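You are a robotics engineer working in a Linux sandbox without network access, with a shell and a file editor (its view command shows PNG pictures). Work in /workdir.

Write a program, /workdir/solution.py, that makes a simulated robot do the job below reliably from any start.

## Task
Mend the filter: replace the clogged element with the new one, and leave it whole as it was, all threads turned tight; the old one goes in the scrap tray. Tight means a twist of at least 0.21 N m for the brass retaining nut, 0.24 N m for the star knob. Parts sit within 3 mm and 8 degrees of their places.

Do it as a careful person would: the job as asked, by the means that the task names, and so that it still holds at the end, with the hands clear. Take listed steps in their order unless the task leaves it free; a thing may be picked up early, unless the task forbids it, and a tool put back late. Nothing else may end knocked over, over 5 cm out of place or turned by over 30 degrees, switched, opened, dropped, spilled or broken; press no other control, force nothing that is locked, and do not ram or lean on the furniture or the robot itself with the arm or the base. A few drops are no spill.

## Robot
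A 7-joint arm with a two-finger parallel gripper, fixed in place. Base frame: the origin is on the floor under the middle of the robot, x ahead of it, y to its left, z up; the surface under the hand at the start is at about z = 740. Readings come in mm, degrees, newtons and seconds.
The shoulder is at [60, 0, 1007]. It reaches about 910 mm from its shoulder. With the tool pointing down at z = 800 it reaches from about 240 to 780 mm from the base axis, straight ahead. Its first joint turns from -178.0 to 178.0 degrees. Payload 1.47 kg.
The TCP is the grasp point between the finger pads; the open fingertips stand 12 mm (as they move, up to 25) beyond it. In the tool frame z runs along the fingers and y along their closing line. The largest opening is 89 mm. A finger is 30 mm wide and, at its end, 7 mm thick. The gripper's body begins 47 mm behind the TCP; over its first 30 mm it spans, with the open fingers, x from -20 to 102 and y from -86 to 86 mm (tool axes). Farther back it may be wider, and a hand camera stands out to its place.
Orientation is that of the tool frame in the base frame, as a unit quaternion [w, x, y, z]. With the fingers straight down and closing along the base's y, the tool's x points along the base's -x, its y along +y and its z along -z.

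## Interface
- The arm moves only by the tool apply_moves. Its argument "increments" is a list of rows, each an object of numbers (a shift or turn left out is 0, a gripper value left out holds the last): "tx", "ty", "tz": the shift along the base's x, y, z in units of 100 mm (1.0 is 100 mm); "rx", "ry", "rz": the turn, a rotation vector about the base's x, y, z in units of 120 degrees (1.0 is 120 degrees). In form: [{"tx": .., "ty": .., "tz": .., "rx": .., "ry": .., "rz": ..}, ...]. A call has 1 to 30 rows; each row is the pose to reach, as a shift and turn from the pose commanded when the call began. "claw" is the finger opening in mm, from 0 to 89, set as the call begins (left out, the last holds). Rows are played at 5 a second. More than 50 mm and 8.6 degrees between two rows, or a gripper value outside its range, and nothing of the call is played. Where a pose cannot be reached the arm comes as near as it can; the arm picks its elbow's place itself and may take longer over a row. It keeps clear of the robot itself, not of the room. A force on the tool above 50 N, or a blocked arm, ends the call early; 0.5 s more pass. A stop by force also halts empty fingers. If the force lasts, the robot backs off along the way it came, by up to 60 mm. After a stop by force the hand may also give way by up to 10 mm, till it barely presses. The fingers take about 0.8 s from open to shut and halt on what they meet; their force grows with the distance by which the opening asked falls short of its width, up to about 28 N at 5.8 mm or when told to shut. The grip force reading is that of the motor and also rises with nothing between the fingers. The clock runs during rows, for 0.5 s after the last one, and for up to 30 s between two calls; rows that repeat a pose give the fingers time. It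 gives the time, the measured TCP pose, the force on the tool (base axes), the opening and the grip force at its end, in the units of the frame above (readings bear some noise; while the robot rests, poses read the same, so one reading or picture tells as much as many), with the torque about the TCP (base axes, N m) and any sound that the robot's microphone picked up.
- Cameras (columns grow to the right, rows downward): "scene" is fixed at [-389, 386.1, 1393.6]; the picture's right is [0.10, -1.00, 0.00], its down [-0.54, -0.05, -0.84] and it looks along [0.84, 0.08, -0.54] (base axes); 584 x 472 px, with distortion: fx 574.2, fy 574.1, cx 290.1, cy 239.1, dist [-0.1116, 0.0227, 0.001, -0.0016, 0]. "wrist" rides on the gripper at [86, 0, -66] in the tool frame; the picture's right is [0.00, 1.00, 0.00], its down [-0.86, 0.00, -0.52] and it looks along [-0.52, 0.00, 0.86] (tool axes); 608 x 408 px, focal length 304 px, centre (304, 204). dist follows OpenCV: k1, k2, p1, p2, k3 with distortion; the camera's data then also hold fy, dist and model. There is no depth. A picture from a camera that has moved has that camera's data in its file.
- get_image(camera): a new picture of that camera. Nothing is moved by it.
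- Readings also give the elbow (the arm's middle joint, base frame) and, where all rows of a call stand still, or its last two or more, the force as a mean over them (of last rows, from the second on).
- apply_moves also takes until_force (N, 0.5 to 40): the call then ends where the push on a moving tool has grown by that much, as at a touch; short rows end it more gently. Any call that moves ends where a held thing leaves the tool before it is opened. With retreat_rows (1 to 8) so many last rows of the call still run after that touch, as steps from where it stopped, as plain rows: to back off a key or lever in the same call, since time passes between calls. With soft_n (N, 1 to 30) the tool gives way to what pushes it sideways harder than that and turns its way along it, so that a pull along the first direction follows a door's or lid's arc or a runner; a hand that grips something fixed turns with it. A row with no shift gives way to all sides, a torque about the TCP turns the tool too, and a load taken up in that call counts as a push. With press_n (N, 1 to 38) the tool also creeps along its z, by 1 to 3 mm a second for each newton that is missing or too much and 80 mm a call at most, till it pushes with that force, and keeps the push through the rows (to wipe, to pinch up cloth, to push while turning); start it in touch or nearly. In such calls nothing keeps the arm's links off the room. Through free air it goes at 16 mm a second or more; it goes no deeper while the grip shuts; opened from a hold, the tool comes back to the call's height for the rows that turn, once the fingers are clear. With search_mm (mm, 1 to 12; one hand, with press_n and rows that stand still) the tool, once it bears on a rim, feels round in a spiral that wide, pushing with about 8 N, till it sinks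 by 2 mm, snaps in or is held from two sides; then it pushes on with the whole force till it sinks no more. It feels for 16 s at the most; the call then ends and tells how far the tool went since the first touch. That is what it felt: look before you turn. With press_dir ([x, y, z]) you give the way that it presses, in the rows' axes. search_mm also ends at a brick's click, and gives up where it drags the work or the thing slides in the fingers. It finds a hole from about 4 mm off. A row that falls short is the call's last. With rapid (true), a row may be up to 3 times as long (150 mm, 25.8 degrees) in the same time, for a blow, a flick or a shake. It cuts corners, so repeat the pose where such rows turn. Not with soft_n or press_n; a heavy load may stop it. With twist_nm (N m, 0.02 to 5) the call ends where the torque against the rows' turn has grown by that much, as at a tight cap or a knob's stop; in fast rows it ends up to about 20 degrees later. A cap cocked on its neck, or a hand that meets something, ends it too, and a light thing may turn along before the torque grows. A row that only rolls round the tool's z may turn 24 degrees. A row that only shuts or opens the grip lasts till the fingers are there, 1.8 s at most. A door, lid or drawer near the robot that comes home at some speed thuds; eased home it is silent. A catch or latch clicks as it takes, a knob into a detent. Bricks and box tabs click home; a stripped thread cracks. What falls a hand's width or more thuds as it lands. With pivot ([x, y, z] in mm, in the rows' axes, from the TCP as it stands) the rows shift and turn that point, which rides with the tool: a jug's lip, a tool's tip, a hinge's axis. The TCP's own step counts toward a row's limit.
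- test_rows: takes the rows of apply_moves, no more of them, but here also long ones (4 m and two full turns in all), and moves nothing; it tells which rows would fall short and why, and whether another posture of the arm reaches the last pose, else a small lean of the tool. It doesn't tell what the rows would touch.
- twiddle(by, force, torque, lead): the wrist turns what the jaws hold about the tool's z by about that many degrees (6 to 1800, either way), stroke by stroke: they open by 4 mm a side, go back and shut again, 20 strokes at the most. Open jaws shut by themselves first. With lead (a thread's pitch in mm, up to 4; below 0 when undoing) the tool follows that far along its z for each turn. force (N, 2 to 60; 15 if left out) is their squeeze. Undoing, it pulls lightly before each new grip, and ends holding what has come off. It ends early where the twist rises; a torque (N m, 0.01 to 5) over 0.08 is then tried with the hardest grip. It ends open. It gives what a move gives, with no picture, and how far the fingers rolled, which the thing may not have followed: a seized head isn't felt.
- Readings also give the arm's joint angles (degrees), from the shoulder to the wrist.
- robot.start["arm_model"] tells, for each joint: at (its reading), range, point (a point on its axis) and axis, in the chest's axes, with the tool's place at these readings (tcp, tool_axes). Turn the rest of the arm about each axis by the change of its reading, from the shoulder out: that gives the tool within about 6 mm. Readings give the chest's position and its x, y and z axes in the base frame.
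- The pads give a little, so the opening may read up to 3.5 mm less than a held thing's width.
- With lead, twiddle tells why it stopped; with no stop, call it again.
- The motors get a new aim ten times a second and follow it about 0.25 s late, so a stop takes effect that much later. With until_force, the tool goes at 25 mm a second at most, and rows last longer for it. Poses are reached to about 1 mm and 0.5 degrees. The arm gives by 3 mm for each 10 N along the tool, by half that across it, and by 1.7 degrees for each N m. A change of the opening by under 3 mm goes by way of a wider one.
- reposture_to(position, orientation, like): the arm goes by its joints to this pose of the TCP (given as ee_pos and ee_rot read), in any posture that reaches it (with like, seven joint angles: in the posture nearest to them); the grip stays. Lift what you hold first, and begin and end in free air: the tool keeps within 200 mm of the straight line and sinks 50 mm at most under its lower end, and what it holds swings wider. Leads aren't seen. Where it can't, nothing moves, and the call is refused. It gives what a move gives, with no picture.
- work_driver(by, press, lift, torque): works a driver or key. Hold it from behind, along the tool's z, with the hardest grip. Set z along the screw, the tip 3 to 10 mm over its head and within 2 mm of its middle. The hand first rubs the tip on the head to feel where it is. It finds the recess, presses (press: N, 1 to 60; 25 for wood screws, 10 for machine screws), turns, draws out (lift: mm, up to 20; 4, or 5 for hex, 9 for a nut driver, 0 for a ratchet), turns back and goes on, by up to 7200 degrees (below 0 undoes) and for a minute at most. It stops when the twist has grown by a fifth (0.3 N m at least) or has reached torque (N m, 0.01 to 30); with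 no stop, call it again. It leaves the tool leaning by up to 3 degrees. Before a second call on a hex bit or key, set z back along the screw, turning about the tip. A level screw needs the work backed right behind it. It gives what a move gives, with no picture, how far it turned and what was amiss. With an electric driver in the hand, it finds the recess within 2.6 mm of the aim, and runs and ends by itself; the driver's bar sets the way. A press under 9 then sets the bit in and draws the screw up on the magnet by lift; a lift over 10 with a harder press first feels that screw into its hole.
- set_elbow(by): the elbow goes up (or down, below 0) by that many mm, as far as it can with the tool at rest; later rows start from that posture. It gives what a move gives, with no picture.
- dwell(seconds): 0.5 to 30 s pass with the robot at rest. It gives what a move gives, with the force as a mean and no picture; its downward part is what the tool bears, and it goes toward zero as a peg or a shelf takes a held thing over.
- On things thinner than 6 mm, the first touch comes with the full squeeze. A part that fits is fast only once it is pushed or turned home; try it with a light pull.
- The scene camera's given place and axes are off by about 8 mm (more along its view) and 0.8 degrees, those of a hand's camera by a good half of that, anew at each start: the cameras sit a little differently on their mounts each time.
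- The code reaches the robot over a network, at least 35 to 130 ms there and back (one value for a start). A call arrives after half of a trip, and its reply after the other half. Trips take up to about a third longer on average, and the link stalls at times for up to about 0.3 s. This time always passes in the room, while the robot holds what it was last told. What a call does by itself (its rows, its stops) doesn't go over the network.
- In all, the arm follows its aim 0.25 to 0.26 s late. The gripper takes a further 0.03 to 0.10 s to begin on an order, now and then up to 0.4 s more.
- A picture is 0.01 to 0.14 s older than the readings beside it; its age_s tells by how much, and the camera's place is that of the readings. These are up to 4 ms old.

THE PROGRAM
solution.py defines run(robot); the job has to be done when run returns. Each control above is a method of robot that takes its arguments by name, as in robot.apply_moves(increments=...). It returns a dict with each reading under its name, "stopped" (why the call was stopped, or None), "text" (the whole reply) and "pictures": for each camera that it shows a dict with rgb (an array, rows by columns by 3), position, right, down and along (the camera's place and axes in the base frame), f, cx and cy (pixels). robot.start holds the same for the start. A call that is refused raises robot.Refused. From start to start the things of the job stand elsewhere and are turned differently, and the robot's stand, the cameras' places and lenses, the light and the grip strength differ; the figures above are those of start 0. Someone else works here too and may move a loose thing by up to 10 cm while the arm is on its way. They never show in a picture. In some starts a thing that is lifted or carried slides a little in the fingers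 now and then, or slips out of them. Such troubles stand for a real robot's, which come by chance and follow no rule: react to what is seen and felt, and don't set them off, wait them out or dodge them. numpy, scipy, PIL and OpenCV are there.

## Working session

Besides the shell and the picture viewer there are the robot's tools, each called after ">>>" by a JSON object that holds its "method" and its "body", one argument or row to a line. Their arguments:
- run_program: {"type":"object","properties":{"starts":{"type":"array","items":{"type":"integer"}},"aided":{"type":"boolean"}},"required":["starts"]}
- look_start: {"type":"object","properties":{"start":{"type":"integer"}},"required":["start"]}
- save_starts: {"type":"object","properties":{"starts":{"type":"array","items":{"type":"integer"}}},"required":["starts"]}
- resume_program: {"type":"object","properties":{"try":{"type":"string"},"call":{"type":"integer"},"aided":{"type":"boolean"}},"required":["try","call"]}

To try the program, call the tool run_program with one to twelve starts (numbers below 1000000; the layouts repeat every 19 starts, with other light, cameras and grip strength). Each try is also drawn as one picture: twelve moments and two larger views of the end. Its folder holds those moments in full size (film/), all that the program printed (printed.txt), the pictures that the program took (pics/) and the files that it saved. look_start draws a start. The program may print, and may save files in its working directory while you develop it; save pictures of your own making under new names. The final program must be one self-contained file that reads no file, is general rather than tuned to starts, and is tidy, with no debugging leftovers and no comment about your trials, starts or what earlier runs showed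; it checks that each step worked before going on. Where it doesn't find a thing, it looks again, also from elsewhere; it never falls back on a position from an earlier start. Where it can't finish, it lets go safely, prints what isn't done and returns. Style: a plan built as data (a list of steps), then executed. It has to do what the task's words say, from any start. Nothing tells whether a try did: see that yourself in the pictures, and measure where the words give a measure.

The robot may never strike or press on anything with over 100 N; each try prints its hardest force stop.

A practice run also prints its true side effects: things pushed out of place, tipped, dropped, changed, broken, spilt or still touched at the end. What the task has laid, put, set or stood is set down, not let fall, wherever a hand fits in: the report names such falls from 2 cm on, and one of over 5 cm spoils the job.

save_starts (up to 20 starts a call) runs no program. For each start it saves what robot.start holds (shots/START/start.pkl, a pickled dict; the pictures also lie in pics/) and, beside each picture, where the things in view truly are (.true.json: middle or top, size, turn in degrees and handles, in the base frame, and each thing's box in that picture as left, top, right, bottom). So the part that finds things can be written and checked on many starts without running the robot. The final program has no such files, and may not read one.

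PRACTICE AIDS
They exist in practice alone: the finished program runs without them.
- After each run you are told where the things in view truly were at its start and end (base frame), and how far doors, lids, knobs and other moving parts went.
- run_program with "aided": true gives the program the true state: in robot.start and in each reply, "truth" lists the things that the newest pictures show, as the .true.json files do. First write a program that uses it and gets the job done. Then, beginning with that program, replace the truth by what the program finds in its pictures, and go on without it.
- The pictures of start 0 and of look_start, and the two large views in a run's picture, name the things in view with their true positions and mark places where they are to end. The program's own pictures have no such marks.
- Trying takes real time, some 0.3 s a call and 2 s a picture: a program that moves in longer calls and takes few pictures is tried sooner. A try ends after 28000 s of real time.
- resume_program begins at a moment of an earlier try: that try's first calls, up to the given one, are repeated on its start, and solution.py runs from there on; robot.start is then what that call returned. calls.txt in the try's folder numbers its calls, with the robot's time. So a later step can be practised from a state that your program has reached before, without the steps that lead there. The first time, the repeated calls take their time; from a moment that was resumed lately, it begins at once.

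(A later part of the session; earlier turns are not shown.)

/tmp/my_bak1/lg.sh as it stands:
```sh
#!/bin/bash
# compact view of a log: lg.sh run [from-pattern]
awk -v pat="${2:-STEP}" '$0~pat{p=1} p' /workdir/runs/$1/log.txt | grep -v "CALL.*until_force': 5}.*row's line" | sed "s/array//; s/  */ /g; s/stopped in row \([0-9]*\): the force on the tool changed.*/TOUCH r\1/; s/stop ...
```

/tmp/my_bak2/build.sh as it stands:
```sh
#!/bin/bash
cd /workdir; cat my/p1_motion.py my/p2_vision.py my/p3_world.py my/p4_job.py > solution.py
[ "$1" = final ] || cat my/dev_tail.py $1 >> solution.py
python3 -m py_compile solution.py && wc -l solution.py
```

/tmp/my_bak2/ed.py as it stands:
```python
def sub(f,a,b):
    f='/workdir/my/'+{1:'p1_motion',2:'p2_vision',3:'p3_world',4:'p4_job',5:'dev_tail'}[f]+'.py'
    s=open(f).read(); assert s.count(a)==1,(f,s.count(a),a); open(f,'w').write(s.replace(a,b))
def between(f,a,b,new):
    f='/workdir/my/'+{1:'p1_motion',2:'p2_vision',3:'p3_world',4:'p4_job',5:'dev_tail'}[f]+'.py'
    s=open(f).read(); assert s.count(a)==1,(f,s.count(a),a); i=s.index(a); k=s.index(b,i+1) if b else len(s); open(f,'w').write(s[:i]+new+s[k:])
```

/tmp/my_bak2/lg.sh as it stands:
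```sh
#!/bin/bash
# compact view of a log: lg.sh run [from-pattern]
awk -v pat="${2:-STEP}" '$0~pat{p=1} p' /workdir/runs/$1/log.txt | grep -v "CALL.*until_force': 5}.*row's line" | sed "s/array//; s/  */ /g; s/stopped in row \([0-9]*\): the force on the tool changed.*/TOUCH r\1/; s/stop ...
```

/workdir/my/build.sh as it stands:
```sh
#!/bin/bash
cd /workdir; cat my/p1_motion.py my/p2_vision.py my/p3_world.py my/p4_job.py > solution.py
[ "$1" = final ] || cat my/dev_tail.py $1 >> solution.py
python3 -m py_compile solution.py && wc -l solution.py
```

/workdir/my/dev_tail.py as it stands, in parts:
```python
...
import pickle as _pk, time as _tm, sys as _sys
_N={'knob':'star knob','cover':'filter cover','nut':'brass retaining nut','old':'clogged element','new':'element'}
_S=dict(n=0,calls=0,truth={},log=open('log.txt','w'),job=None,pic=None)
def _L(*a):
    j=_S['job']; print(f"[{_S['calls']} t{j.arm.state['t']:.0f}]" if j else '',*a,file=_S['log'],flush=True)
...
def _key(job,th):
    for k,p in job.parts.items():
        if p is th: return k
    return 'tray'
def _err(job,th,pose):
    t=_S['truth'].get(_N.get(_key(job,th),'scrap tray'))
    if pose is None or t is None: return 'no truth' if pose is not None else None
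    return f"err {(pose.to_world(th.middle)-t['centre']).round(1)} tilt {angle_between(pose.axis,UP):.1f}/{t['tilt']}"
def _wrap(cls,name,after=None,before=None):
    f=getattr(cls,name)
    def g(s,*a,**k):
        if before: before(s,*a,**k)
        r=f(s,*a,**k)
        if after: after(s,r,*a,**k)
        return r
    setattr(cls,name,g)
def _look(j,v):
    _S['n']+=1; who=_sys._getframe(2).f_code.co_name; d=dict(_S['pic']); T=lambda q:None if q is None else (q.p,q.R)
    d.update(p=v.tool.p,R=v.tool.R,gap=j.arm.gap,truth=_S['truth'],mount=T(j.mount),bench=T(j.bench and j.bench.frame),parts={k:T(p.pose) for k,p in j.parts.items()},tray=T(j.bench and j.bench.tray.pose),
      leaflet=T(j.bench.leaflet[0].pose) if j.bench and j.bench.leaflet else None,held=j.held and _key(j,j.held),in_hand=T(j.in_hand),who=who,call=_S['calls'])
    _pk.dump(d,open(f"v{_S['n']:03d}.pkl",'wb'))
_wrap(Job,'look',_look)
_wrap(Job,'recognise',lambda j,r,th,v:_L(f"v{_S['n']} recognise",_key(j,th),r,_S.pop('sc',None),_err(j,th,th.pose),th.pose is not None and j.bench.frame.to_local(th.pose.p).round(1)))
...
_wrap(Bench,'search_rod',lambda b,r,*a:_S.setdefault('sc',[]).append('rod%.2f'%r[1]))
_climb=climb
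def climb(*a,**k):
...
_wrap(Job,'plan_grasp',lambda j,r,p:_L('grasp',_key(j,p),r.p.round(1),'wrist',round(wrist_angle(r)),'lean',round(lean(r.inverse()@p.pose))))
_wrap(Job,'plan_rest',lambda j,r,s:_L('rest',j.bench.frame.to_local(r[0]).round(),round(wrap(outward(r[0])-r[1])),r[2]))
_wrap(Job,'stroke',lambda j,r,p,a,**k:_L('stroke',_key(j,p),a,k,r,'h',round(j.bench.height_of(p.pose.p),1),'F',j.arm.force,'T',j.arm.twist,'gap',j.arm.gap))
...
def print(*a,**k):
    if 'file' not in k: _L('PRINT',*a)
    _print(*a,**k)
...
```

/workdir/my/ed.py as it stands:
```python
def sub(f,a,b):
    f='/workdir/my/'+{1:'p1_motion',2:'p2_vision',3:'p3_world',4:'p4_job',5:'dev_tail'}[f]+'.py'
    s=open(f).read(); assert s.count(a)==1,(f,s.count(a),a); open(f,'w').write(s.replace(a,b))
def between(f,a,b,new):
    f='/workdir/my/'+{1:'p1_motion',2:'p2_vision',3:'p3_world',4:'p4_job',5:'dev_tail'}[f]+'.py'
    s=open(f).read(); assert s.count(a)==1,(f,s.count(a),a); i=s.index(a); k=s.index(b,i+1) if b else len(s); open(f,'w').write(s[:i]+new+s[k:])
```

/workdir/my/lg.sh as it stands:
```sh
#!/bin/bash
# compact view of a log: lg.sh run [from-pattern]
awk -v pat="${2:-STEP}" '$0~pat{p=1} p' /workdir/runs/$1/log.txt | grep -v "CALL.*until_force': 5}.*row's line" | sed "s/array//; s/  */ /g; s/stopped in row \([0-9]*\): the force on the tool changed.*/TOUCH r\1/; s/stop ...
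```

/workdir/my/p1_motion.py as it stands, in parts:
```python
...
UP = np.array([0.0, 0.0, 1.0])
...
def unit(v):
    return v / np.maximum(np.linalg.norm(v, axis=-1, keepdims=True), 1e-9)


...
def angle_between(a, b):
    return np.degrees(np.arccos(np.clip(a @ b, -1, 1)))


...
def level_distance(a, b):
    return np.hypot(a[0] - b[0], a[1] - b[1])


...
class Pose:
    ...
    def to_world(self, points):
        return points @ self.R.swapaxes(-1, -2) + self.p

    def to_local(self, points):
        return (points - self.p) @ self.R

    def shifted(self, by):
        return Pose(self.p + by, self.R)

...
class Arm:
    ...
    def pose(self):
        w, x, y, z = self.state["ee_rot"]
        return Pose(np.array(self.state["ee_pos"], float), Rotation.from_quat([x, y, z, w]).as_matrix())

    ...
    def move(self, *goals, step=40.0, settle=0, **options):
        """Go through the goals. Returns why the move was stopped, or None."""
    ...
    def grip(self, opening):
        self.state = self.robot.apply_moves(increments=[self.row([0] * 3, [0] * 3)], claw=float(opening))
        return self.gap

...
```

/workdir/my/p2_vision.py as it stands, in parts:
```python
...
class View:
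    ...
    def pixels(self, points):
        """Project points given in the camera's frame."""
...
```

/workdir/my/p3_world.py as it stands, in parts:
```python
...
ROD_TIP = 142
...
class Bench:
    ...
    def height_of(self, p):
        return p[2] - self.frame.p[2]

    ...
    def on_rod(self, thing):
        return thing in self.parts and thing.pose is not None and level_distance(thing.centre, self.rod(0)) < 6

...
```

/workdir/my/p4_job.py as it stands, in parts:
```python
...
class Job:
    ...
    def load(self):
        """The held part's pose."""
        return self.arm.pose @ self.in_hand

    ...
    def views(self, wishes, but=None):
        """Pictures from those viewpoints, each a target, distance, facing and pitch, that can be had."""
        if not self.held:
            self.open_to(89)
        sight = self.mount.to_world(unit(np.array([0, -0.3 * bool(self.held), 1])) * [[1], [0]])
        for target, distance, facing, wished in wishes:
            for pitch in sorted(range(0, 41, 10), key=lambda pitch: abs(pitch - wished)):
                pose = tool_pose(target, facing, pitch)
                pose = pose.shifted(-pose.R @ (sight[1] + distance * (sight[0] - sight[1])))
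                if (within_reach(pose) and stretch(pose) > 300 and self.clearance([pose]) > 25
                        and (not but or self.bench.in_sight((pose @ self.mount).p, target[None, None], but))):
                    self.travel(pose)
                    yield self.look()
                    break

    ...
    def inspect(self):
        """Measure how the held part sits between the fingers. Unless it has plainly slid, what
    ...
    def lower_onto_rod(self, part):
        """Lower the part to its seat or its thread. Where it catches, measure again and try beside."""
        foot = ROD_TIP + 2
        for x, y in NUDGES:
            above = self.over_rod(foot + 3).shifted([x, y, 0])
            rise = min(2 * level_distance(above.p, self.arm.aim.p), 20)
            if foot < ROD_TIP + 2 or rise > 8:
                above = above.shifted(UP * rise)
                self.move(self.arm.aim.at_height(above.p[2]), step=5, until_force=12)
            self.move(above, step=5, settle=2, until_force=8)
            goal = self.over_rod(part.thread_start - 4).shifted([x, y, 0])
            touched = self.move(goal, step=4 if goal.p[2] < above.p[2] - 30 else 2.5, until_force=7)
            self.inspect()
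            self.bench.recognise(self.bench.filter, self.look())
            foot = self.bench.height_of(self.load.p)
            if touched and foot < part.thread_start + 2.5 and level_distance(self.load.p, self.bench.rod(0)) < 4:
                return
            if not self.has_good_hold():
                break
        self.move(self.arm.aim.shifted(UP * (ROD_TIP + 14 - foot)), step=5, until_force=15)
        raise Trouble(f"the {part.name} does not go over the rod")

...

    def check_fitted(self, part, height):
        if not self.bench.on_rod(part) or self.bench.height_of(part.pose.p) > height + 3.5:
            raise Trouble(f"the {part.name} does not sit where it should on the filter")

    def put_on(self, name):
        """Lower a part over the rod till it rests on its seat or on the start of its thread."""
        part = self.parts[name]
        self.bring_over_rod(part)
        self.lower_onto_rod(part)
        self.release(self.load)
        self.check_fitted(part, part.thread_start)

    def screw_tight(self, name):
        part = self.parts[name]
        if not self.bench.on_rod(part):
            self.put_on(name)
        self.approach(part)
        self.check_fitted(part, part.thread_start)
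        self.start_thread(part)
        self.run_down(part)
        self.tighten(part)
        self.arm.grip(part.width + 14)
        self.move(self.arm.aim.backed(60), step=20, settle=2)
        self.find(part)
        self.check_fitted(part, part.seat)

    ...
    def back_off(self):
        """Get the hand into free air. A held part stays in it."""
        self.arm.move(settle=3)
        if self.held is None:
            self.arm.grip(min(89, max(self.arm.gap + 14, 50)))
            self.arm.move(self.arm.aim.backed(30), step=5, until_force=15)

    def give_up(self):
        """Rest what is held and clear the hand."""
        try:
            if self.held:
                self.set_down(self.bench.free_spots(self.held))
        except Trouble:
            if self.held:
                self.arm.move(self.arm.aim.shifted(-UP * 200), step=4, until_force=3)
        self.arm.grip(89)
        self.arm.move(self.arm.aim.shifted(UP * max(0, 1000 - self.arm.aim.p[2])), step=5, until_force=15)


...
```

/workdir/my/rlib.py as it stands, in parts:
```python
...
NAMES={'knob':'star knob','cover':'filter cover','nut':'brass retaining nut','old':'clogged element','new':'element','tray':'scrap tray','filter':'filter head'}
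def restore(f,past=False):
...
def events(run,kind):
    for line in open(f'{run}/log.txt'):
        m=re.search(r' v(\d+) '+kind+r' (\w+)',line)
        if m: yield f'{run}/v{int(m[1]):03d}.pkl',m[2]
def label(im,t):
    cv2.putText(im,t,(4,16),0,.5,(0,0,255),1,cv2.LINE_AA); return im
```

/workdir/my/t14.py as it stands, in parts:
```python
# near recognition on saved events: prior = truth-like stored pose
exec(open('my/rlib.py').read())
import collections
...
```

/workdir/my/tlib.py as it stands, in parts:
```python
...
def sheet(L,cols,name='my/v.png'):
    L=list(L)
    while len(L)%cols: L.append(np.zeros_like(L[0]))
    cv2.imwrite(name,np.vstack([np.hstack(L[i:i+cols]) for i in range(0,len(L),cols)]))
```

```bash
cd /workdir; cat > /tmp/e.py <<'EOF'
exec(open('/workdir/my/ed.py').read())
sub(4,'''        sight = self.mount.to_world(unit(np.array([0, -0.3 * bool(self.held), 1])) * [[1], [0]])
''','''        ray = self.mount.R @ unit(np.array([0, -0.3 if self.held else 0, 1]))
''')
sub(4,"pose.shifted(-pose.R @ (sight[1] + distance * (sight[0] - sight[1])))","pose.shifted(-pose.R @ (self.mount.p + distance * ray))")
sub(4,"step=4 if goal.p[2] < above.p[2] - 30 else 2.5, until_force=7)","step=3, until_force=7)")
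sub(4,'''        self.move(self.arm.aim.shifted(UP * (ROD_TIP + 14 - foot)), step=5, until_force=15)
''','')
sub(4,'''    def check_fitted(self, part, height):
        if not self.bench.on_rod(part) or self.bench.height_of(part.pose.p) > height + 3.5:
''','''    def is_fitted(self, part, height):
        return self.bench.on_rod(part) and self.bench.height_of(part.pose.p) < height + 3.5

    def check_fitted(self, part, height):
        if not self.is_fitted(part, height):
''')
sub(4,'''        if not self.bench.on_rod(part):
            self.put_on(name)''','''        if not self.is_fitted(part, part.thread_start):
            self.put_on(name)''')
sub(4,'''        if self.held is None:
            self.arm.grip(min(89''','''        if self.held:
            rise = max(0, ROD_TIP + 14 - self.bench.height_of(self.load.p))
            self.arm.move(self.arm.aim.shifted(UP * rise), step=5, until_force=15)
        else:
            self.arm.grip(min(89''')
# harness
sub(5,"    return 'tray'\n","    return 'tray' if th.name=='scrap tray' else 'filter'\n")
sub(5,"'new':'element'}","'new':'element','filter':'filter head'}")
sub(5,"who=_sys._getframe(2).f_code.co_name;","who='/'.join(_sys._getframe(i).f_code.co_name for i in (4,3)).replace('g/','');")
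sub(5,"tray=T(j.bench and j.bench.tray.pose),","tray=T(j.bench and j.bench.tray.pose),filter=T(j.bench and j.bench.filter.pose),")
between(5,"_wrap(Job,'look',_look)","_climb=climb",'''_wrap(Job,'picture',_look)
def _judge(th,r,p,v): _S.setdefault('sc',[]).append((round(float(r[0]),2),round(angle_between(r[1].axis,UP))))
_wrap(Thing,'judge',_judge)
def _rec(b,r,th,v):
    j=_S['job']; k=_key(j,th); sc=_S.pop('sc',[None])[-1]
    if k=='filter':
        t=_S['truth'].get('filter head'); _S['fil']=f"(filter {sc and sc[0]} at {b.frame.to_local(th.pose.p)[:2].round(1)} e{t and round(level_distance(t['centre'],th.pose.p),1)})"
        if _sys._getframe(2).f_code.co_name=='recognise' and r: return
    _L(f"v{_S['n']} recognise",k,r,sc,*([] if k=='filter' else [_err(j,th,th.pose),th.pose is not None and b.frame.to_local(th.pose.p).round(1)]),_S.pop('fil',''))
_wrap(Bench,'recognise',_rec)
_wrap(Bench,'best_guess',lambda b,r,th,vs,*a:_L(f"v{_S['n']} guess{len(vs)}",_key(_S['job'],th),round(r[0],2),_S.pop('sc',None),_err(_S['job'],th,r[1]),r[1] and b.frame.to_local(r[1].to_world(th.middle)).round()))
''')
sub(5,"lambda j,r,s:_L('rest'","lambda j,r,s,g:_L('rest'")
EOF
python3 /tmp/e.py; my/build.sh
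cat > my/t15.py <<'EOF'
# in-hand measurement on saved events
exec(open('my/rlib.py').read())
for run in sys.argv[1:]:
  for run in sorted(glob.glob('runs/'+run)):
    out=[]
    for f,k in events(run,'inspect'):
        j,v,d=restore(f); j.picture=lambda:v; t=d['truth'].get(NAMES[k]); p=j.held; was=j.in_hand
        if t is None: continue
        try: j.inspect()
        except Trouble as e: out.append(f'{f[-8:-4]} {k} TROUBLE'); continue
        P=v.tool@j.in_hand; e=v.tool.R.T@(P.to_world(p.middle)-t['centre'])
        out.append(f"{k} d{np.linalg.norm(j.in_hand.p-was.p):.0f} {e.round(1)} {min(abs(angle_between(P.axis,UP)-t['tilt']),abs(180-angle_between(P.axis,UP)-t['tilt'])):.0f}°".replace('  ',' '))
    print(run[5:],' | '.join(out))
EOF
time python3 my/t15.py '015_*' '014_*'
```

```text
1558 solution.py
015_start1 knob d1 [-0.1 0.3 1.1] 0° | cover d1 [ 0.3 0.3 -0. ] 0° | nut d0 [-0.2 -0.  1.3] 0° | old d0 [-0.5 0.2 1. ] 0° | new d1 [-1.  0.  2.1] 0° | nut d0 [ 0.3 -0.2 1.1] 0° | cover d1 [-0.4 0.3 0.3] 1° | knob d1 [-0.2 -0.  1.4] 2°
015_start10 knob d2 [-0.3 -0.1 0.9] 1° | cover d0 [ 0.6 -0.4 -0.6] 0° | nut d0 [-0.1 0.2 -0.4] 0° | old d0 [-0.5 0.3 0. ] 1° | new d3 [-1.6 0.5 0.5] 2° | new d1 [-0.9 0.4 0.2] 0° | nut d0 [-0.1 0.5 -0.5] 0° | cover d1 [ 0.5 0.5 -0.9] 0° | knob d0 [-0.4 0.6 -0.4] 2°
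015_start14 knob d0 [ 0.1 -0.1 -0.3] 0° | cover d0 [-0.2 -0.2 -0.4] 0° | nut d1 [ 0.3 -0. -0.8] 0° | old d0 [ 0.6 -0.2 -0.5] 0° | new d0 [-0.6 0.5 -0.2] 0° | new d0 [-0.7 -0.  0.2] 0° | nut d0 [-0.7 0. -0.1] 1°
015_start2 knob d0 [ 0.4 0.2 -0.3] 0° | cover d0 [-0.1 -0.1 -1.1] 0° | nut d2 [ 2.3 -0.4 2.8] 2° | old d0 [-0.5 0.  0. ] 0° | new d2 [-0. -0.5 0.4] 2° | new d9 [-1.4 -0.2 1.2] 0° | new d0 [-0.7 0.3 0.3] 0° | nut d1 [-0.1 0. -0.7] 0° | nut d2 [ 2.9 -0.3 1.7] 4°
015_start3 knob d1 [ 0.7 0.1 -0.4] 1° | cover d6 [-0.2 0.1 -0.3] 0° | nut d1 [-1.2 0.3 1.1] 0° | old d2 [0.4 0.4 0.6] 0° | new d1 [-0.8 0.1 0.7] 0° | nut d0 [-0.2 -0.3 0.5] 0° | cover d1 [ 0.9 0.1 -0.3] 0° | knob d3 [ 0.5 0.5 -0.6] 1°
015_start5 knob d0 [-0.7 0.4 -0. ] 0° | cover d0 [ 0.  0.5 -0.9] 0° | nut d1 [-0.8 0.2 -0.4] 0° | old d0 [-0.  0.1 -0.8] 0° | new d0 [-0.8 -0.3 -0.2] 1° | nut d0 [ 0.1 -0.6 -0.9] 1° | cover d1 [ 0.5 0.1 -1.5] 0° | knob d0 [-0.3 0.2 -0.6] 2°
015_start7 knob d14 [ 1.1 -0. -1.4] 1°
015_start9 knob d0 [-0.3 -0.2 1. ] 0° | cover d0 [ 0.5 -0.1 -0. ] 0° | nut d0 [-0.1 -0.6 0.6] 0° | old d0 [-0.3 0.6 0.8] 1° | new d0 [-0.6 -0.4 0.9] 0° | new d0 [-0.7 -0.6 1.7] 0° | nut d0 [-0.8 -0.4 0.6] 1° | cover d1 [ 0.4 -0.2 0.7] 0° | knob d0 [-0.4 0.  1. ] 0°
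014_start0 knob d2 [-0.8 0.  0.3] 1° | cover d0 [ 0.4 -0.3 -0.5] 0° | nut d0 [-0.1 0.3 0.4] 0° | old d0 [-0.2 0.  0.3] 0° | new d0 [-0.6 0.3 0.9] 1° | nut d0 [-0.3 0.7 -0.5] 1° | cover d0 [ 0.6 -0. -0.1] 0° | knob d0 [-0.4 0.3 0.4] 3°
014_start2 knob d0 [ 0.5 0.6 -0. ] 0° | cover d0 [-0.1 -0.4 -0.3] 0° | nut d0 [-0.6 -0.1 0.7] 0° | old d0 [-0.5 -0.2 0.6] 1° | new d2 [-1.2 0.1 0.6] 1° | new d0 [-0.1 -0.2 -0.1] 0° | new d0 [-0.7 -0.1 0. ] 0° | new d0 [-0.8 -0.4 0.6] 0° | new d1 [-0.5 -0.6 0.6] 0° | new d0 [-0.7 -0.1 0.7] 0° | new d2 [-0.9 0.3 1.7] 2° | new d0 [0.1 0.3 1. ] 0° | new d0 [-0.  0.2 1. ] 0° | new d0 [ 0.1 0.5 -0.2] 0° | new d0 [0.3 0.3 1. ] 0° | new d0 [0. 0.4 0.2] 0° | new d2 [-1.2 -0.3 2.4] 2° | new d2 [-0.7 0.3 1.8] 2° | new d3 [-1.2 -0.1 2.3] 2° | new d0 [0. 0.6 0.7] 0° | new d0 [0. 0.6 0.9] 0° | new d2 [-1.1 0.2 1.4] 2° | new d0 [0.2 0.2 0.5] 0° | new d3 [-1.2 -0.4 1.5] 2° | new d0 [-0.3 0.1 0.1] 0° | new d2 [-0.7 0.3 1.8] 2°
014_start3 
014_start7 
real	0m37.263s
user	0m36.730s
sys	0m0.667s
```

>>> {"method": "run_program", "body": {
  "starts": [2,7,14],
  "aided": true
}}

```text
start 2: the program ran to its end; ended at 828 s after 480 calls; force stops 0; side effects: none; picture: runs/016_start2/film.png
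truly, at the start (base frame, mm): element middle [328.0, 691.0, 760.0], turned -44.0 degrees; filter cover middle [311.0, 382.0, 835.0], turned -45.0 degrees; star knob middle [311.0, 382.0, 891.0], turned -45.0 degrees; scrap tray top [516.0, 311.0, 762.0], turned -45.0 degrees; filter head middle [311.0, 382.0, 829.0], turned -45.0 degrees; filter kit board middle [325.0, 396.0, 749.0], turned -45.0 degrees
truly, at the end (base frame, mm): filter cover middle [310.0, 380.0, 835.0], turned 39.0 degrees; star knob middle [311.0, 381.0, 891.0], turned 100.0 degrees; clogged element middle [515.0, 308.0, 790.0], turned -65.0 degrees; scrap tray top [516.0, 311.0, 762.0], turned -45.0 degrees; filter head middle [311.0, 381.0, 829.0], turned -45.0 degrees; filter kit board middle [325.0, 396.0, 749.0], turned -45.0 degrees; scrap tray middle [516.0, 311.0, 773.0], turned -45.0 degrees; filter leaflet middle [561.0, 662.0, 873.0], turned -42.0 degrees
The filter has its new element and both threads are tight.
t 827.8 calls 480 pics 79

start 7: the program ran to its end; ended at 1386 s after 729 calls; force stops 0; side effects: none; picture: runs/016_start7/film.png
truly, at the start (base frame, mm): element middle [245.0, 780.0, 786.0], turned -178.0 degrees; filter cover middle [276.0, 559.0, 835.0], turned -45.0 degrees; star knob middle [276.0, 559.0, 891.0], turned -45.0 degrees; scrap tray top [481.0, 488.0, 762.0], turned -45.0 degrees
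truly, at the end (base frame, mm): filter cover middle [275.0, 558.0, 835.0], turned 37.0 degrees; star knob middle [334.0, 407.0, 772.0], turned 78.0 degrees; clogged element middle [480.0, 486.0, 790.0], turned -59.0 degrees; scrap tray top [481.0, 488.0, 762.0], turned -45.0 degrees; filter head middle [275.0, 558.0, 829.0], turned -45.0 degrees; scrap tray middle [481.0, 488.0, 773.0], turned -45.0 degrees; filter kit board middle [290.0, 573.0, 749.0], turned -45.0 degrees
unscrew the star knob: the star knob slipped out of the fingers
put the star knob on: the star knob is nowhere to be seen
put the star knob on: the star knob is nowhere to be seen
put the star knob on: the star knob is nowhere to be seen
put the star knob on: the star knob is nowhere to be seen
put the star knob on: the star knob is nowhere to be seen
put the star knob on: the fingers do not get round the star knob
Not done: put the star knob on; turn the star knob tight; check the result with the hand clear
t 1385.8 calls 729 pics 207

start 14: the program ran to its end; ended at 854 s after 533 calls; force stops 0; side effects: none; picture: runs/016_start14/film.png
truly, at the start (base frame, mm): element middle [243.0, 724.0, 786.0], turned -123.0 degrees; filter cover middle [205.0, 559.0, 835.0], turned -45.0 degrees; star knob middle [205.0, 559.0, 891.0], turned -45.0 degrees; scrap tray top [410.0, 488.0, 762.0], turned -45.0 degrees; filter head middle [205.0, 559.0, 829.0], turned -45.0 degrees; scrap tray middle [410.0, 488.0, 773.0], turned -45.0 degrees; filter kit board middle [219.0, 573.0, 749.0], turned -45.0 degrees
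truly, at the end (base frame, mm): filter cover middle [205.0, 557.0, 835.0], turned 13.0 degrees; star knob middle [204.0, 557.0, 891.0], turned 106.0 degrees; clogged element middle [408.0, 487.0, 790.0], turned -71.0 degrees; scrap tray top [410.0, 488.0, 762.0], turned -45.0 degrees; filter head middle [204.0, 557.0, 829.0], turned -45.0 degrees; filter kit board middle [219.0, 572.0, 749.0], turned -45.0 degrees; filter leaflet middle [435.0, 784.0, 873.0], turned -47.0 degrees; scrap tray middle [410.0, 488.0, 773.0], turned -45.0 degrees
The filter has its new element and both threads are tight.
t 853.9 calls 533 pics 99
```

```bash
cd /workdir; my/lg.sh 016_start7 | grep -v -E "stroke|grasp" | cut -c1-210 | head -130
```

```text
 ==== STEP find the filter
[2 t1] housing (([275.5, 545.3, 758. ]), -43.7) 0.48
[3 t1] CALL reposture_to [275.6, 545.9, 1120.4] F [0.0, -0.2, 0.3] T 0.01 gap 88.5 | None | 
[5 t6] housing (([281.4, 561.3, 758. ]), -45.4) 0.56
[15 t23] calibrated [275.79 558.38 758.27] -45.11 [ 79.95 -3.86 -62.14] [276.0, 559.0, 835.0]
[15 t23] ==== STEP find the new element and the tray
[18 t27] v8 recognise new False None None False 
[19 t27] v9 guess1 new 0.71 [(0.71, 0), (0.16, 90), (0.08, 0)] err [-0.3 0.7 0.3] tilt 0.0/0 [-179. 135. 28.]
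[23 t41] v11 guess2 new 0.78 [(0.78, 0), (0.04, 90), (0.77, 0), (0.03, 90)] err [ 0.6 -0.3 0.3] tilt 0.0/0 [-178. 135. 28.]
[24 t41] v12 recognise tray False None None False 
[25 t41] v13 guess1 tray 0 None None None
[27 t46] v14 guess1 tray 0.63 [(0.63, 0)] err [ 2.5 -0.8 0.3] tilt 0.0/0 [197. 97. 15.]
[31 t56] v16 guess2 tray 0.64 [(0.64, 0), (0.63, 0)] err [ 2. -1.1 0.3] tilt 0.0/0 [197. 96. 15.]
[31 t56] ==== STEP unscrew the star knob
[34 t63] v17 recognise knob True (0.83, 0) err [-0.2 -0. 0.8] tilt 0.0/0 [ -0.4 0.4 122. ] (filter 0.9 at [-0.5 -0.2] e0.8)
[37 t68] v18 recognise knob True (0.77, 0) err [-0.4 -0.2 0.8] tilt 0.0/0 [ -0.4 0.2 122. ] (filter 0.85 at [-0.3 -0.4] e1.0)
[104 t177] rest [150. -68. 0.] 0 0
[105 t177]  {} [333.1, 402.7, 893.9] F [-1.2, -0.6, -4.7] T 0.01 gap 0.1 | stopped in row 22: the held thing left the tool
[105 t182] PRINT unscrew the star knob: the star knob slipped out of the fingers
[109 t187] v19 recognise knob False None None False 
[110 t187] v20 guess1 knob 0.73 [(0.73, 0), (0.66, 48), (0.44, 90), (0.51, 180), (0.0, 0)] err [-0.1 2.1 -2.2] tilt 0.0/41 [140. -59. 12.]
[115 t201] v22 guess2 knob 0.51 [(0.5, 0), (0.51, 48), (0.41, 90), (0.23, 180), (0.26, 0), (0.34, 48), (0.35, 90), (0.14, 180)] err [-1.2 1.3 -0.1] tilt 48.0/41 [140. -61. 14.]
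[118 t208] v23 recognise knob True (0.7, 48) err [-2.5 0.9 -0.1] tilt 48.0/41 [138.7 -70.3 5.9] 
[121 t213] v24 recognise knob True (0.5, 48) err [-2.3 -0.2 -0.1] tilt 48.0/41 [140.3 -71. 5.9] 
[123 t216] rest [150. -68. 0.] 0 0
[125 t219] v25 inspect knob 0.65 was (([-8.1, 0.8, 31. ]), -27.8) now [-6.4 2. 34.8] -8.8 err [-1.3 -0.9 -5.3] tilt 19.0/40 gap 36.6
[125 t219] rest [150. -68. 0.] 0 0
[127 t221]  {'until_force': 3} [332.6, 405.7, 791.9] F [0.7, 0.7, 0.2] T 0.02 gap 36.6 | TOUCH r6
[130 t226] v26 recognise knob True (0.5, 0) err [-2.2 0.7 -2.2] tilt 0.0/40 [146.3 -66.6 0. ] 
[130 t226] ==== STEP lift the cover off
[133 t233] v27 recognise cover True (0.85, 0) err [0.7 0.5 0.3] tilt 0.0/0 [-0.2 0. 32. ] (filter 0.89 at [-0. -0.4] e0.5)
[136 t240] v28 recognise cover True (0.69, 0) err [ 0.4 -0. 0.8] tilt 0.0/0 [-0. -0.6 32.5] (filter 0.76 at [-0.3 -0.8] e0.1)
[138 t248] rest [-150. -90. 0.] 0 0
[140 t252] v29 inspect cover 0.73 was (([-0.9, 0. , 80.2]), -0.0) now [-0.1 -0.1 80.6] -0.1 err [0.1 0.2 1.1] tilt 0.2/0 gap 57.0
[140 t252] rest [-150. -90. 0.] 0 0
[142 t254]  {'until_force': 3} [106.0, 600.9, 840.1] F [0.4, -0.1, 0.0] T 0.01 gap 57.0 | TOUCH r6
[145 t258] v30 recognise cover True (0.72, 0) err [-0.2 -0.2 0.3] tilt 0.0/0 [-149.3 -91.2 0. ] 
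[145 t258] ==== STEP unscrew the retaining nut
[148 t266] v31 recognise nut True (0.76, 0) err [0.4 0.8 0.8] tilt 0.0/0 [-0.5 0. 94. ] (filter 0.89 at [-0.6 -0.6] e0.4)
[151 t272] v32 recognise nut True (0.77, 0) err [0.5 0.8 0.8] tilt 0.0/0 [-0.5 0.1 94. ] (filter 0.84 at [-0.4 -0.8] e0.1)
[218 t382] rest [225. -46. 0.] 0 0
[220 t388] v33 inspect nut 0.95 was (([-0.5, 0. , 28.3]), -0.0) now [ 0. 0. 28.5] 0.1 err [0.3 0.2 1.1] tilt 0.2/0 gap 31.2
[220 t388] rest [225. -46. 0.] 0 0
[222 t390]  {'until_force': 3} [402.2, 367.3, 787.7] F [0.1, 0.1, 0.8] T 0.04 gap 31.2 | TOUCH r5
[225 t395] v34 recognise nut True (0.93, 0) err [0.1 0.2 0.8] tilt 0.0/0 [224.6 -45.4 0. ] 
[225 t395] ==== STEP put the clogged element in the scrap tray
[228 t402] v35 recognise old True (0.71, 0) err [0.2 0.6 0.3] tilt 0.0/0 [-0.6 -0.3 38. ] (filter 0.88 at [-0.6 -0.9] e0.3)
[231 t409] v36 recognise old True (0.68, 0) err [0.4 0.6 0.3] tilt 0.0/0 [-0.5 -0.1 38. ] (filter 0.82 at [-0.6 -1.2] e0.5)
[235 t420] v37 recognise tray True (0.83, 0) err [-1.3 -1. 0.3] tilt 0.0/0 [194.4 94.1 0. ] 
[235 t420] rest [194. 94. 0.] 0 0
[237 t422] v38 inspect old 0.89 was (([ 0.1, -0.1, 62.5]), -0.1) now [-0.3 -0. 62.6] -0.4 err [-0.3 -0.3 0.2] tilt 0.3/0 gap 39.1
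[237 t422] rest [194. 94. 0.] 0 0
[239 t424]  {'until_force': 3} [480.0, 486.3, 824.7] F [-0.4, -0.2, -0.1] T 0.01 gap 39.1 | TOUCH r6
[242 t429] v39 recognise old True (0.8, 0) err [-0.5 0.3 0.3] tilt 0.0/0 [194.8 93.4 4. ] 
[243 t429] v40 recognise tray True (0.69, 0) err [-1.5 -0.9 0.3] tilt 0.0/0 [194.3 94. 0. ] 
[244 t429] v41 recognise old True (0.81, 0) err [-0.5 0.3 0.3] tilt 0.0/0 [194.8 93.4 4. ] 
[244 t429] ==== STEP put the new element on
[247 t434] v42 recognise new True (0.95, 0) err [ 0.1 -0.2 0.3] tilt 0.0/0 [-178.5 134.5 0. ] 
[250 t439] v43 recognise new True (0.77, 0) err [ 0.3 -0.1 0.3] tilt 0.0/0 [-178.4 134.7 0. ] 
[252 t442] rest [ 50. 130. 0.] 0 0
[254 t445] v44 inspect new 0.92 was (([-17.6, -0.1, 49.5]), -25.0) now [-17.8 -0.1 49.5] -25.3 err [-0.3 -0. 0.2] tilt 0.2/0 gap 38.8
[254 t445] rest [ 50. 130. 0.] 0 0
[256 t447]  {'until_force': 3} [400.6, 610.9, 810.6] F [-0.1, 0.5, 1.0] T 0.03 gap 38.8 | TOUCH r6
[259 t451] v45 recognise new True (0.95, 0) err [-0. 0.2 0.3] tilt 0.0/0 [ 49.5 130.2 0. ] 
[262 t455] v46 recognise new True (0.74, 0) err [0. 0.3 0.3] tilt 0.0/0 [ 49.5 130.3 0. ] 
[265 t460] v47 recognise new True (0.69, 0) err [0. 0.4 0.3] tilt 0.0/0 [ 49.4 130.4 0. ] 
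[269 t468] v48 inspect new 0.91 was (([-4.3, -0.1, 63.1]), -4.8) now [-6. 0.1 64.4] -5.8 err [ 0.8 -0.2 -1.3] tilt 1.0/0 gap 39.2
[270 t468] v49 recognise filter True (0.91, 0) (filter 0.91 at [-0. -0.4] e0.5)
[275 t479] v50 inspect new 0.85 was (([-6. , 0.1, 64.4]), -5.8) now [-5.9 0. 64.4] -5.7 err [ 0.4 -1.1 -1.1] tilt 0.3/0 gap 39.2
[276 t479] v51 recognise filter True (0.93, 0) (filter 0.93 at [-0.5 -0.4] e0.5)
[280 t483] v52 inspect new 0.85 was (([-5.9, 0. , 64.4]), -5.7) now [-5.9 -0. 64.4] -5.8 err [ 0.3 -1. -1.1] tilt 0.3/0 gap 39.2
[281 t483] v53 recognise filter True (0.93, 0) (filter 0.93 at [-0.7 -0.4] e0.6)
[285 t487] v54 inspect new 0.84 was (([-5.9, -0. , 64.4]), -5.8) now [-6. 0.1 64.4] -5.8 err [ 1. -0.4 -1.2] tilt 0.2/0 gap 39.2
[286 t487] v55 recognise filter True (0.93, 0) (filter 0.93 at [-0.8 -0.3] e0.8)
[289 t490]  {'until_force': 7} [276.2, 558.6, 859.6] F [-0.3, -4.0, -0.6] T 0.02 gap 39.2 | TOUCH r3
[290 t492] v56 inspect new 0.85 was (([-6. , 0.1, 64.4]), -5.8) now [-5.9 0.1 64.4] -5.8 err [ 0.8 -0.2 -1.1] tilt 0.6/0 gap 39.2
[291 t492] v57 recognise filter True (0.93, 0) (filter 0.93 at [-0.9 -0.4] e0.7)
[294 t496] v58 recognise new True (0.52, 0) err [ 0.1 -0.1 1. ] tilt 0.0/0 [-0.9 -0.1 38.8] (filter 0.92 at [-0.4 -0.5] e0.3)
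[294 t496] ==== STEP put the retaining nut on
[297 t501] v59 recognise nut True (0.93, 0) err [-0.2 0.1 0.8] tilt 0.0/0 [224.4 -45.7 0. ] 
[300 t505] v60 recognise nut True (0.85, 0) err [-0.2 -0.3 0.8] tilt 0.0/0 [224.7 -46. 0. ] 
[304 t513] v61 inspect nut 0.96 was (([-0.1, 0. , 28.6]), -0.2) now [-0.3 0.1 28.6] -0.2 err [ 0.5 -0.7 -0.2] tilt 0.1/1 gap 31.6
[305 t513] v62 recognise filter True (0.93, 0) (filter 0.93 at [-0.8 -0.4] e0.6)
[308 t516]  {'until_force': 7} [275.4, 559.5, 895.2] F [0.0, 0.2, 0.3] T 0.01 gap 31.6 | TOUCH r16
[309 t520] v63 inspect nut 0.79 was (([-0.3, 0.1, 28.6]), -0.2) now [-0.4 -0. 28.5] -0.3 err [0.6 0.3 0.2] tilt 0.2/0 gap 31.6
[310 t520] v64 recognise filter True (0.92, 0) (filter 0.92 at [-0.7 0.4] e1.3)
[313 t522]  {'until_force': 7} [275.3, 559.3, 893.8] F [-0.5, -0.8, -0.6] T 0.0 gap 31.2 | TOUCH r5
[314 t524] v65 inspect nut 0.79 was (([-0.4, -0. , 28.5]), -0.3) now [-0.3 -0. 28.4] -0.3 err [ 0.4 0. -0.1] tilt 0.2/0 gap 31.2
[315 t524] v66 recognise filter True (0.93, 0) (filter 0.93 at [-0.3 -0.8] e1.0)
[319 t528] v67 inspect nut 0.79 was (([-0.3, -0. , 28.4]), -0.3) now [-0.2 -0. 28.2] -0.4 err [ 0.2 -0.5 0.7] tilt 0.1/0 gap 31.2
[320 t528] v68 recognise filter True (0.93, 0) (filter 0.93 at [-0.3 -0.4] e0.7)
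[323 t530]  {'until_force': 7} [275.5, 559.2, 893.8] F [-0.2, -1.7, -1.0] T 0.0 gap 31.2 | TOUCH r4
[324 t532] v69 inspect nut 0.79 was (([-0.2, -0. , 28.2]), -0.4) now [-0.1 -0.1 28.1] -0.5 err [0.3 0.2 0.2] tilt 0.2/1 gap 31.2
[325 t532] v70 recognise filter True (0.93, 0) (filter 0.93 at [-0.2 -0.4] e0.9)
[328 t534]  {'until_force': 7} [275.1, 558.5, 889.5] F [0.1, 0.0, -0.2] T 0.0 gap 31.2 | TOUCH r5
[329 t536] v71 inspect nut 0.79 was (([-0.1, -0.1, 28.1]), -0.5) now [ 0.1 0. 28. ] -0.5 err [-0.1 -0.3 1. ] tilt 0.2/0 gap 31.2
[330 t536] v72 recognise filter True (0.93, 0) (filter 0.93 at [-0.5 -0.5] e0.6)
[333 t540] v73 recognise nut True (0.75, 0) err [ 0.7 -0.9 -0.3] tilt 0.0/0 [ 0.2 -0.2 101.9] (filter 0.92 at [-0.1 -0.5] e1.0)
[333 t540] ==== STEP turn the retaining nut tight
[336 t546] v74 recognise nut True (0.79, 0) err [-0. -1. -0.5] tilt 0.0/0 [ -0.3 -0.9 101.8] (filter 0.89 at [-0.5 -0.6] e0.7)
[339 t552] v75 recognise nut True (0.8, 0) err [ 0.4 -0.4 0.6] tilt 0.0/0 [ -0.4 -0.1 102.9] (filter 0.86 at [-0.3 -0.8] e1.0)
[344 t557]  {'press_n': 3, 'twist_nm': 0.15} [275.0, 558.4, 888.4] F [1.4, 2.6, 3.9] T 0.01 gap 31.7 | None | 
[395 t651]  {'twist_nm': 0.12} [275.9, 558.1, 880.6] F [0.1, -0.2, -0.2] T -0.08 gap 31.2 | TWIST r3
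0.11 0.15 0.2 0.16 0.06 0.2 0.31 0.48 [410 t666] v76 recognise nut True (0.74, 0) err [0.3 0.8 0.8] tilt 0.0/0 [-0.7 -0.1 94. ] (filter 0.9 at [-0.2 -0.3] e0.6)
[410 t666] ==== STEP put the cover on
[413 t671] v77 recognise cover False (0.18, 0) err [-31.2 -39.2 0.3] tilt 0.0/0 [-149.3 -91.2 0. ] 
[414 t671] v78 guess1 cover 0.63 [(0.63, 0), (0.37, 90), (0.12, 180), (0.06, 0)] err [0.6 0.4 0.3] tilt 0.0/0 [-159. -8. 45.]
[419 t683] v80 guess2 cover 0.72 [(0.72, 0), (0.12, 90), (0.58, 180), (0.72, 0), (0.13, 90), (0.58, 180)] err [0.5 0.2 0.3] tilt 0.0/0 [-159. -8. 45.]
[422 t690] v81 recognise cover True (0.74, 0) err [0.4 0.3 0.3] tilt 0.0/0 [-159.3 -8.4 0. ] 
[425 t694] v82 recognise cover True (0.74, 0) err [ 0.3 -0.1 0.3] tilt 0.0/0 [-159.1 -8.8 0. ] 
[429 t702] v83 inspect cover 0.75 was (([-0.1, -0.2, 80.6]), -0.0) now [ 0.4 -0.1 80.5] 0.3 err [ 0.5 -0.1 0. ] tilt 0.4/0 gap 57.3
[430 t702] v84 recognise filter True (0.89, 0) (filter 0.89 at [ 0.3 -0.7] e0.6)
[434 t711]  {'until_force': 7} [275.2, 558.4, 870.9] F [1.0, 0.1, 0.0] T -0.03 gap 57.3 | TOUCH r10
[435 t714] v85 inspect cover 0.66 was (([ 0.4, -0.1, 80.5]), 0.3) now [ 1. -0.1 80.4] 0.6 err [ 0.1 -0.3 0.4] tilt 0.3/0 gap 57.3
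[436 t714] v86 recognise filter True (0.93, 0) (filter 0.93 at [-0.5 -0.7] e0.2)
[439 t718] v87 recognise cover True (0.73, 0) err [-0.3 1.1 0.3] tilt 0.0/0 [-1.3 -0.3 32. ] (filter 0.93 at [-0.5 -0.5] e0.3)
[439 t718] ==== STEP put the star knob on
[442 t724] v88 recognise knob True (0.41, 0) err [-2.8 -0. -2.2] tilt 0.0/40 [146.4 -67.6 0. ] 
[445 t728] v89 recognise knob False (0.24, 0) err [-2.8 -0. -2.2] tilt 0.0/40 [146.4 -67.6 0. ] 
[447 t730] v90 recognise knob False (0.38, 0) err [-2.8 -0. -2.2] tilt 0.0/40 [146.4 -67.6 0. ] 
[448 t730] v91 guess1 knob 0.47 [(0.4, 0), (0.47, 48), (0.17, 90), (0.28, 180), (0.0, 0)] err [ 3.2 122.2 9.9] tilt 48.0/40 [64. 23. 24.]
[454 t745] v93 guess2 knob 0.25 [(0.15, 0), (0.25, 48), (0.21, 90), (0.12, 180), (0.11, 0), (0.22, 48), (0.18, 90), (0.09, 180)] err [ 6.6 141. 9.9] tilt 48.0/40 [53. 39. 24.]
[456 t751] v94 guess1 knob 0.76 [(0.61, 0), (0.76, 48), (0.48, 90), (0.51, 180), (0.03, 0)] err [-0.5 -0.8 -0.1] tilt 48.0/40 [149. -67. 14.]
[460 t767] v96 guess2 knob 0.38 [(0.38, 0), (0.38, 48), (0.32, 90), (0.1, 180), (0.35, 0), (0.21, 48), (0.2, 90), (0.18, 180)] err [-2. 0.4 -2.2] tilt 0.0/40 [147. -67. 12.]
[462 t774] v97 guess1 knob 0.36 [(0.36, 0), (0.24, 48), (0.34, 90), (0.23, 180), (0.0, 0)] err [-114. 167. 7.8] tilt 0.0/40 [-50. -28. 22.]
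[464 t780] v98 guess1 knob 0.34 [(0.3, 0), (0.34, 48), (0.3, 90), (0.24, 180), (0.0, 0)] err [-40.4 89. 9.9] tilt 48.0/40 [ 57. -31. 24.]
[466 t786] v99 guess1 knob 0.39 [(0.34, 0), (0.39, 48), (0.29, 90), (0.32, 180), (0.03, 0)] err [-76. 202.1 9.9] tilt 48.0/40 [-49. 23. 24.]
[468 t794] v100 guess1 knob 0.3 [(0.3, 0), (0.21, 48), (0.21, 90), (0.28, 180), (0.02, 0)] err [-48.1 87.6 7.8] tilt 0.0/40 [ 52. -38. 22.]
[470 t800] v101 guess1 knob 0.35 [(0.31, 0), (0.34, 48), (0.35, 90), (0.25, 180), (0.0, 0)] err [-11.9 176. 12.3] tilt 90.0/40 [15. 50. 26.]
[470 t800] PRINT put the star knob on: the star knob is nowhere to be seen
```

```bash
cd /workdir; cat > my/zoom.py <<'EOF'
# zoom.py key cols size run/vNNN ... : crops round the true place of a thing
exec(open('my/rlib.py').read())
k=sys.argv[1]; size=int(sys.argv[3]); L=[]
for f in [f for a in sys.argv[4:] for f in sorted(glob.glob('runs/'+a+'.pkl'))]:
    j,v,d=restore(f); t=d['truth'].get(NAMES[k])
    if not t: continue
    c=v.camera.to_local(np.array(t['centre'])); px=v.pixels(c); w=1.6*max(j.things[k].radius,j.things[k].height/2)*304/c[2]
    im=cv2.warpAffine((255*(d['rgb'][:,:,::-1]/255.)**.55).astype(np.uint8),np.array([[1,0,w-px[0]],[0,1,w-px[1]]])*size/2/w,(size,size),flags=cv2.INTER_CUBIC)
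    L.append(label(im,f"{f[7:-4].replace('start','')} t{t['tilt']} y{t.get('yaw')}"))
print(t); sheet(L,int(sys.argv[2]))
EOF
python3 my/zoom.py knob 5 300 '016_start7/v02[0-6]' '016_start7/v08[89]' '016_start7/v09[456]' '016_start7/v20[0-4]'
```

```text
{'name': 'star knob', 'centre': [334.0, 407.0, 772.0], 'size': [36.0, 34.0, 23.0], 'yaw': 78.0, 'tilt': 40, 'foot_top_z': [749.0, 796.0]}
```

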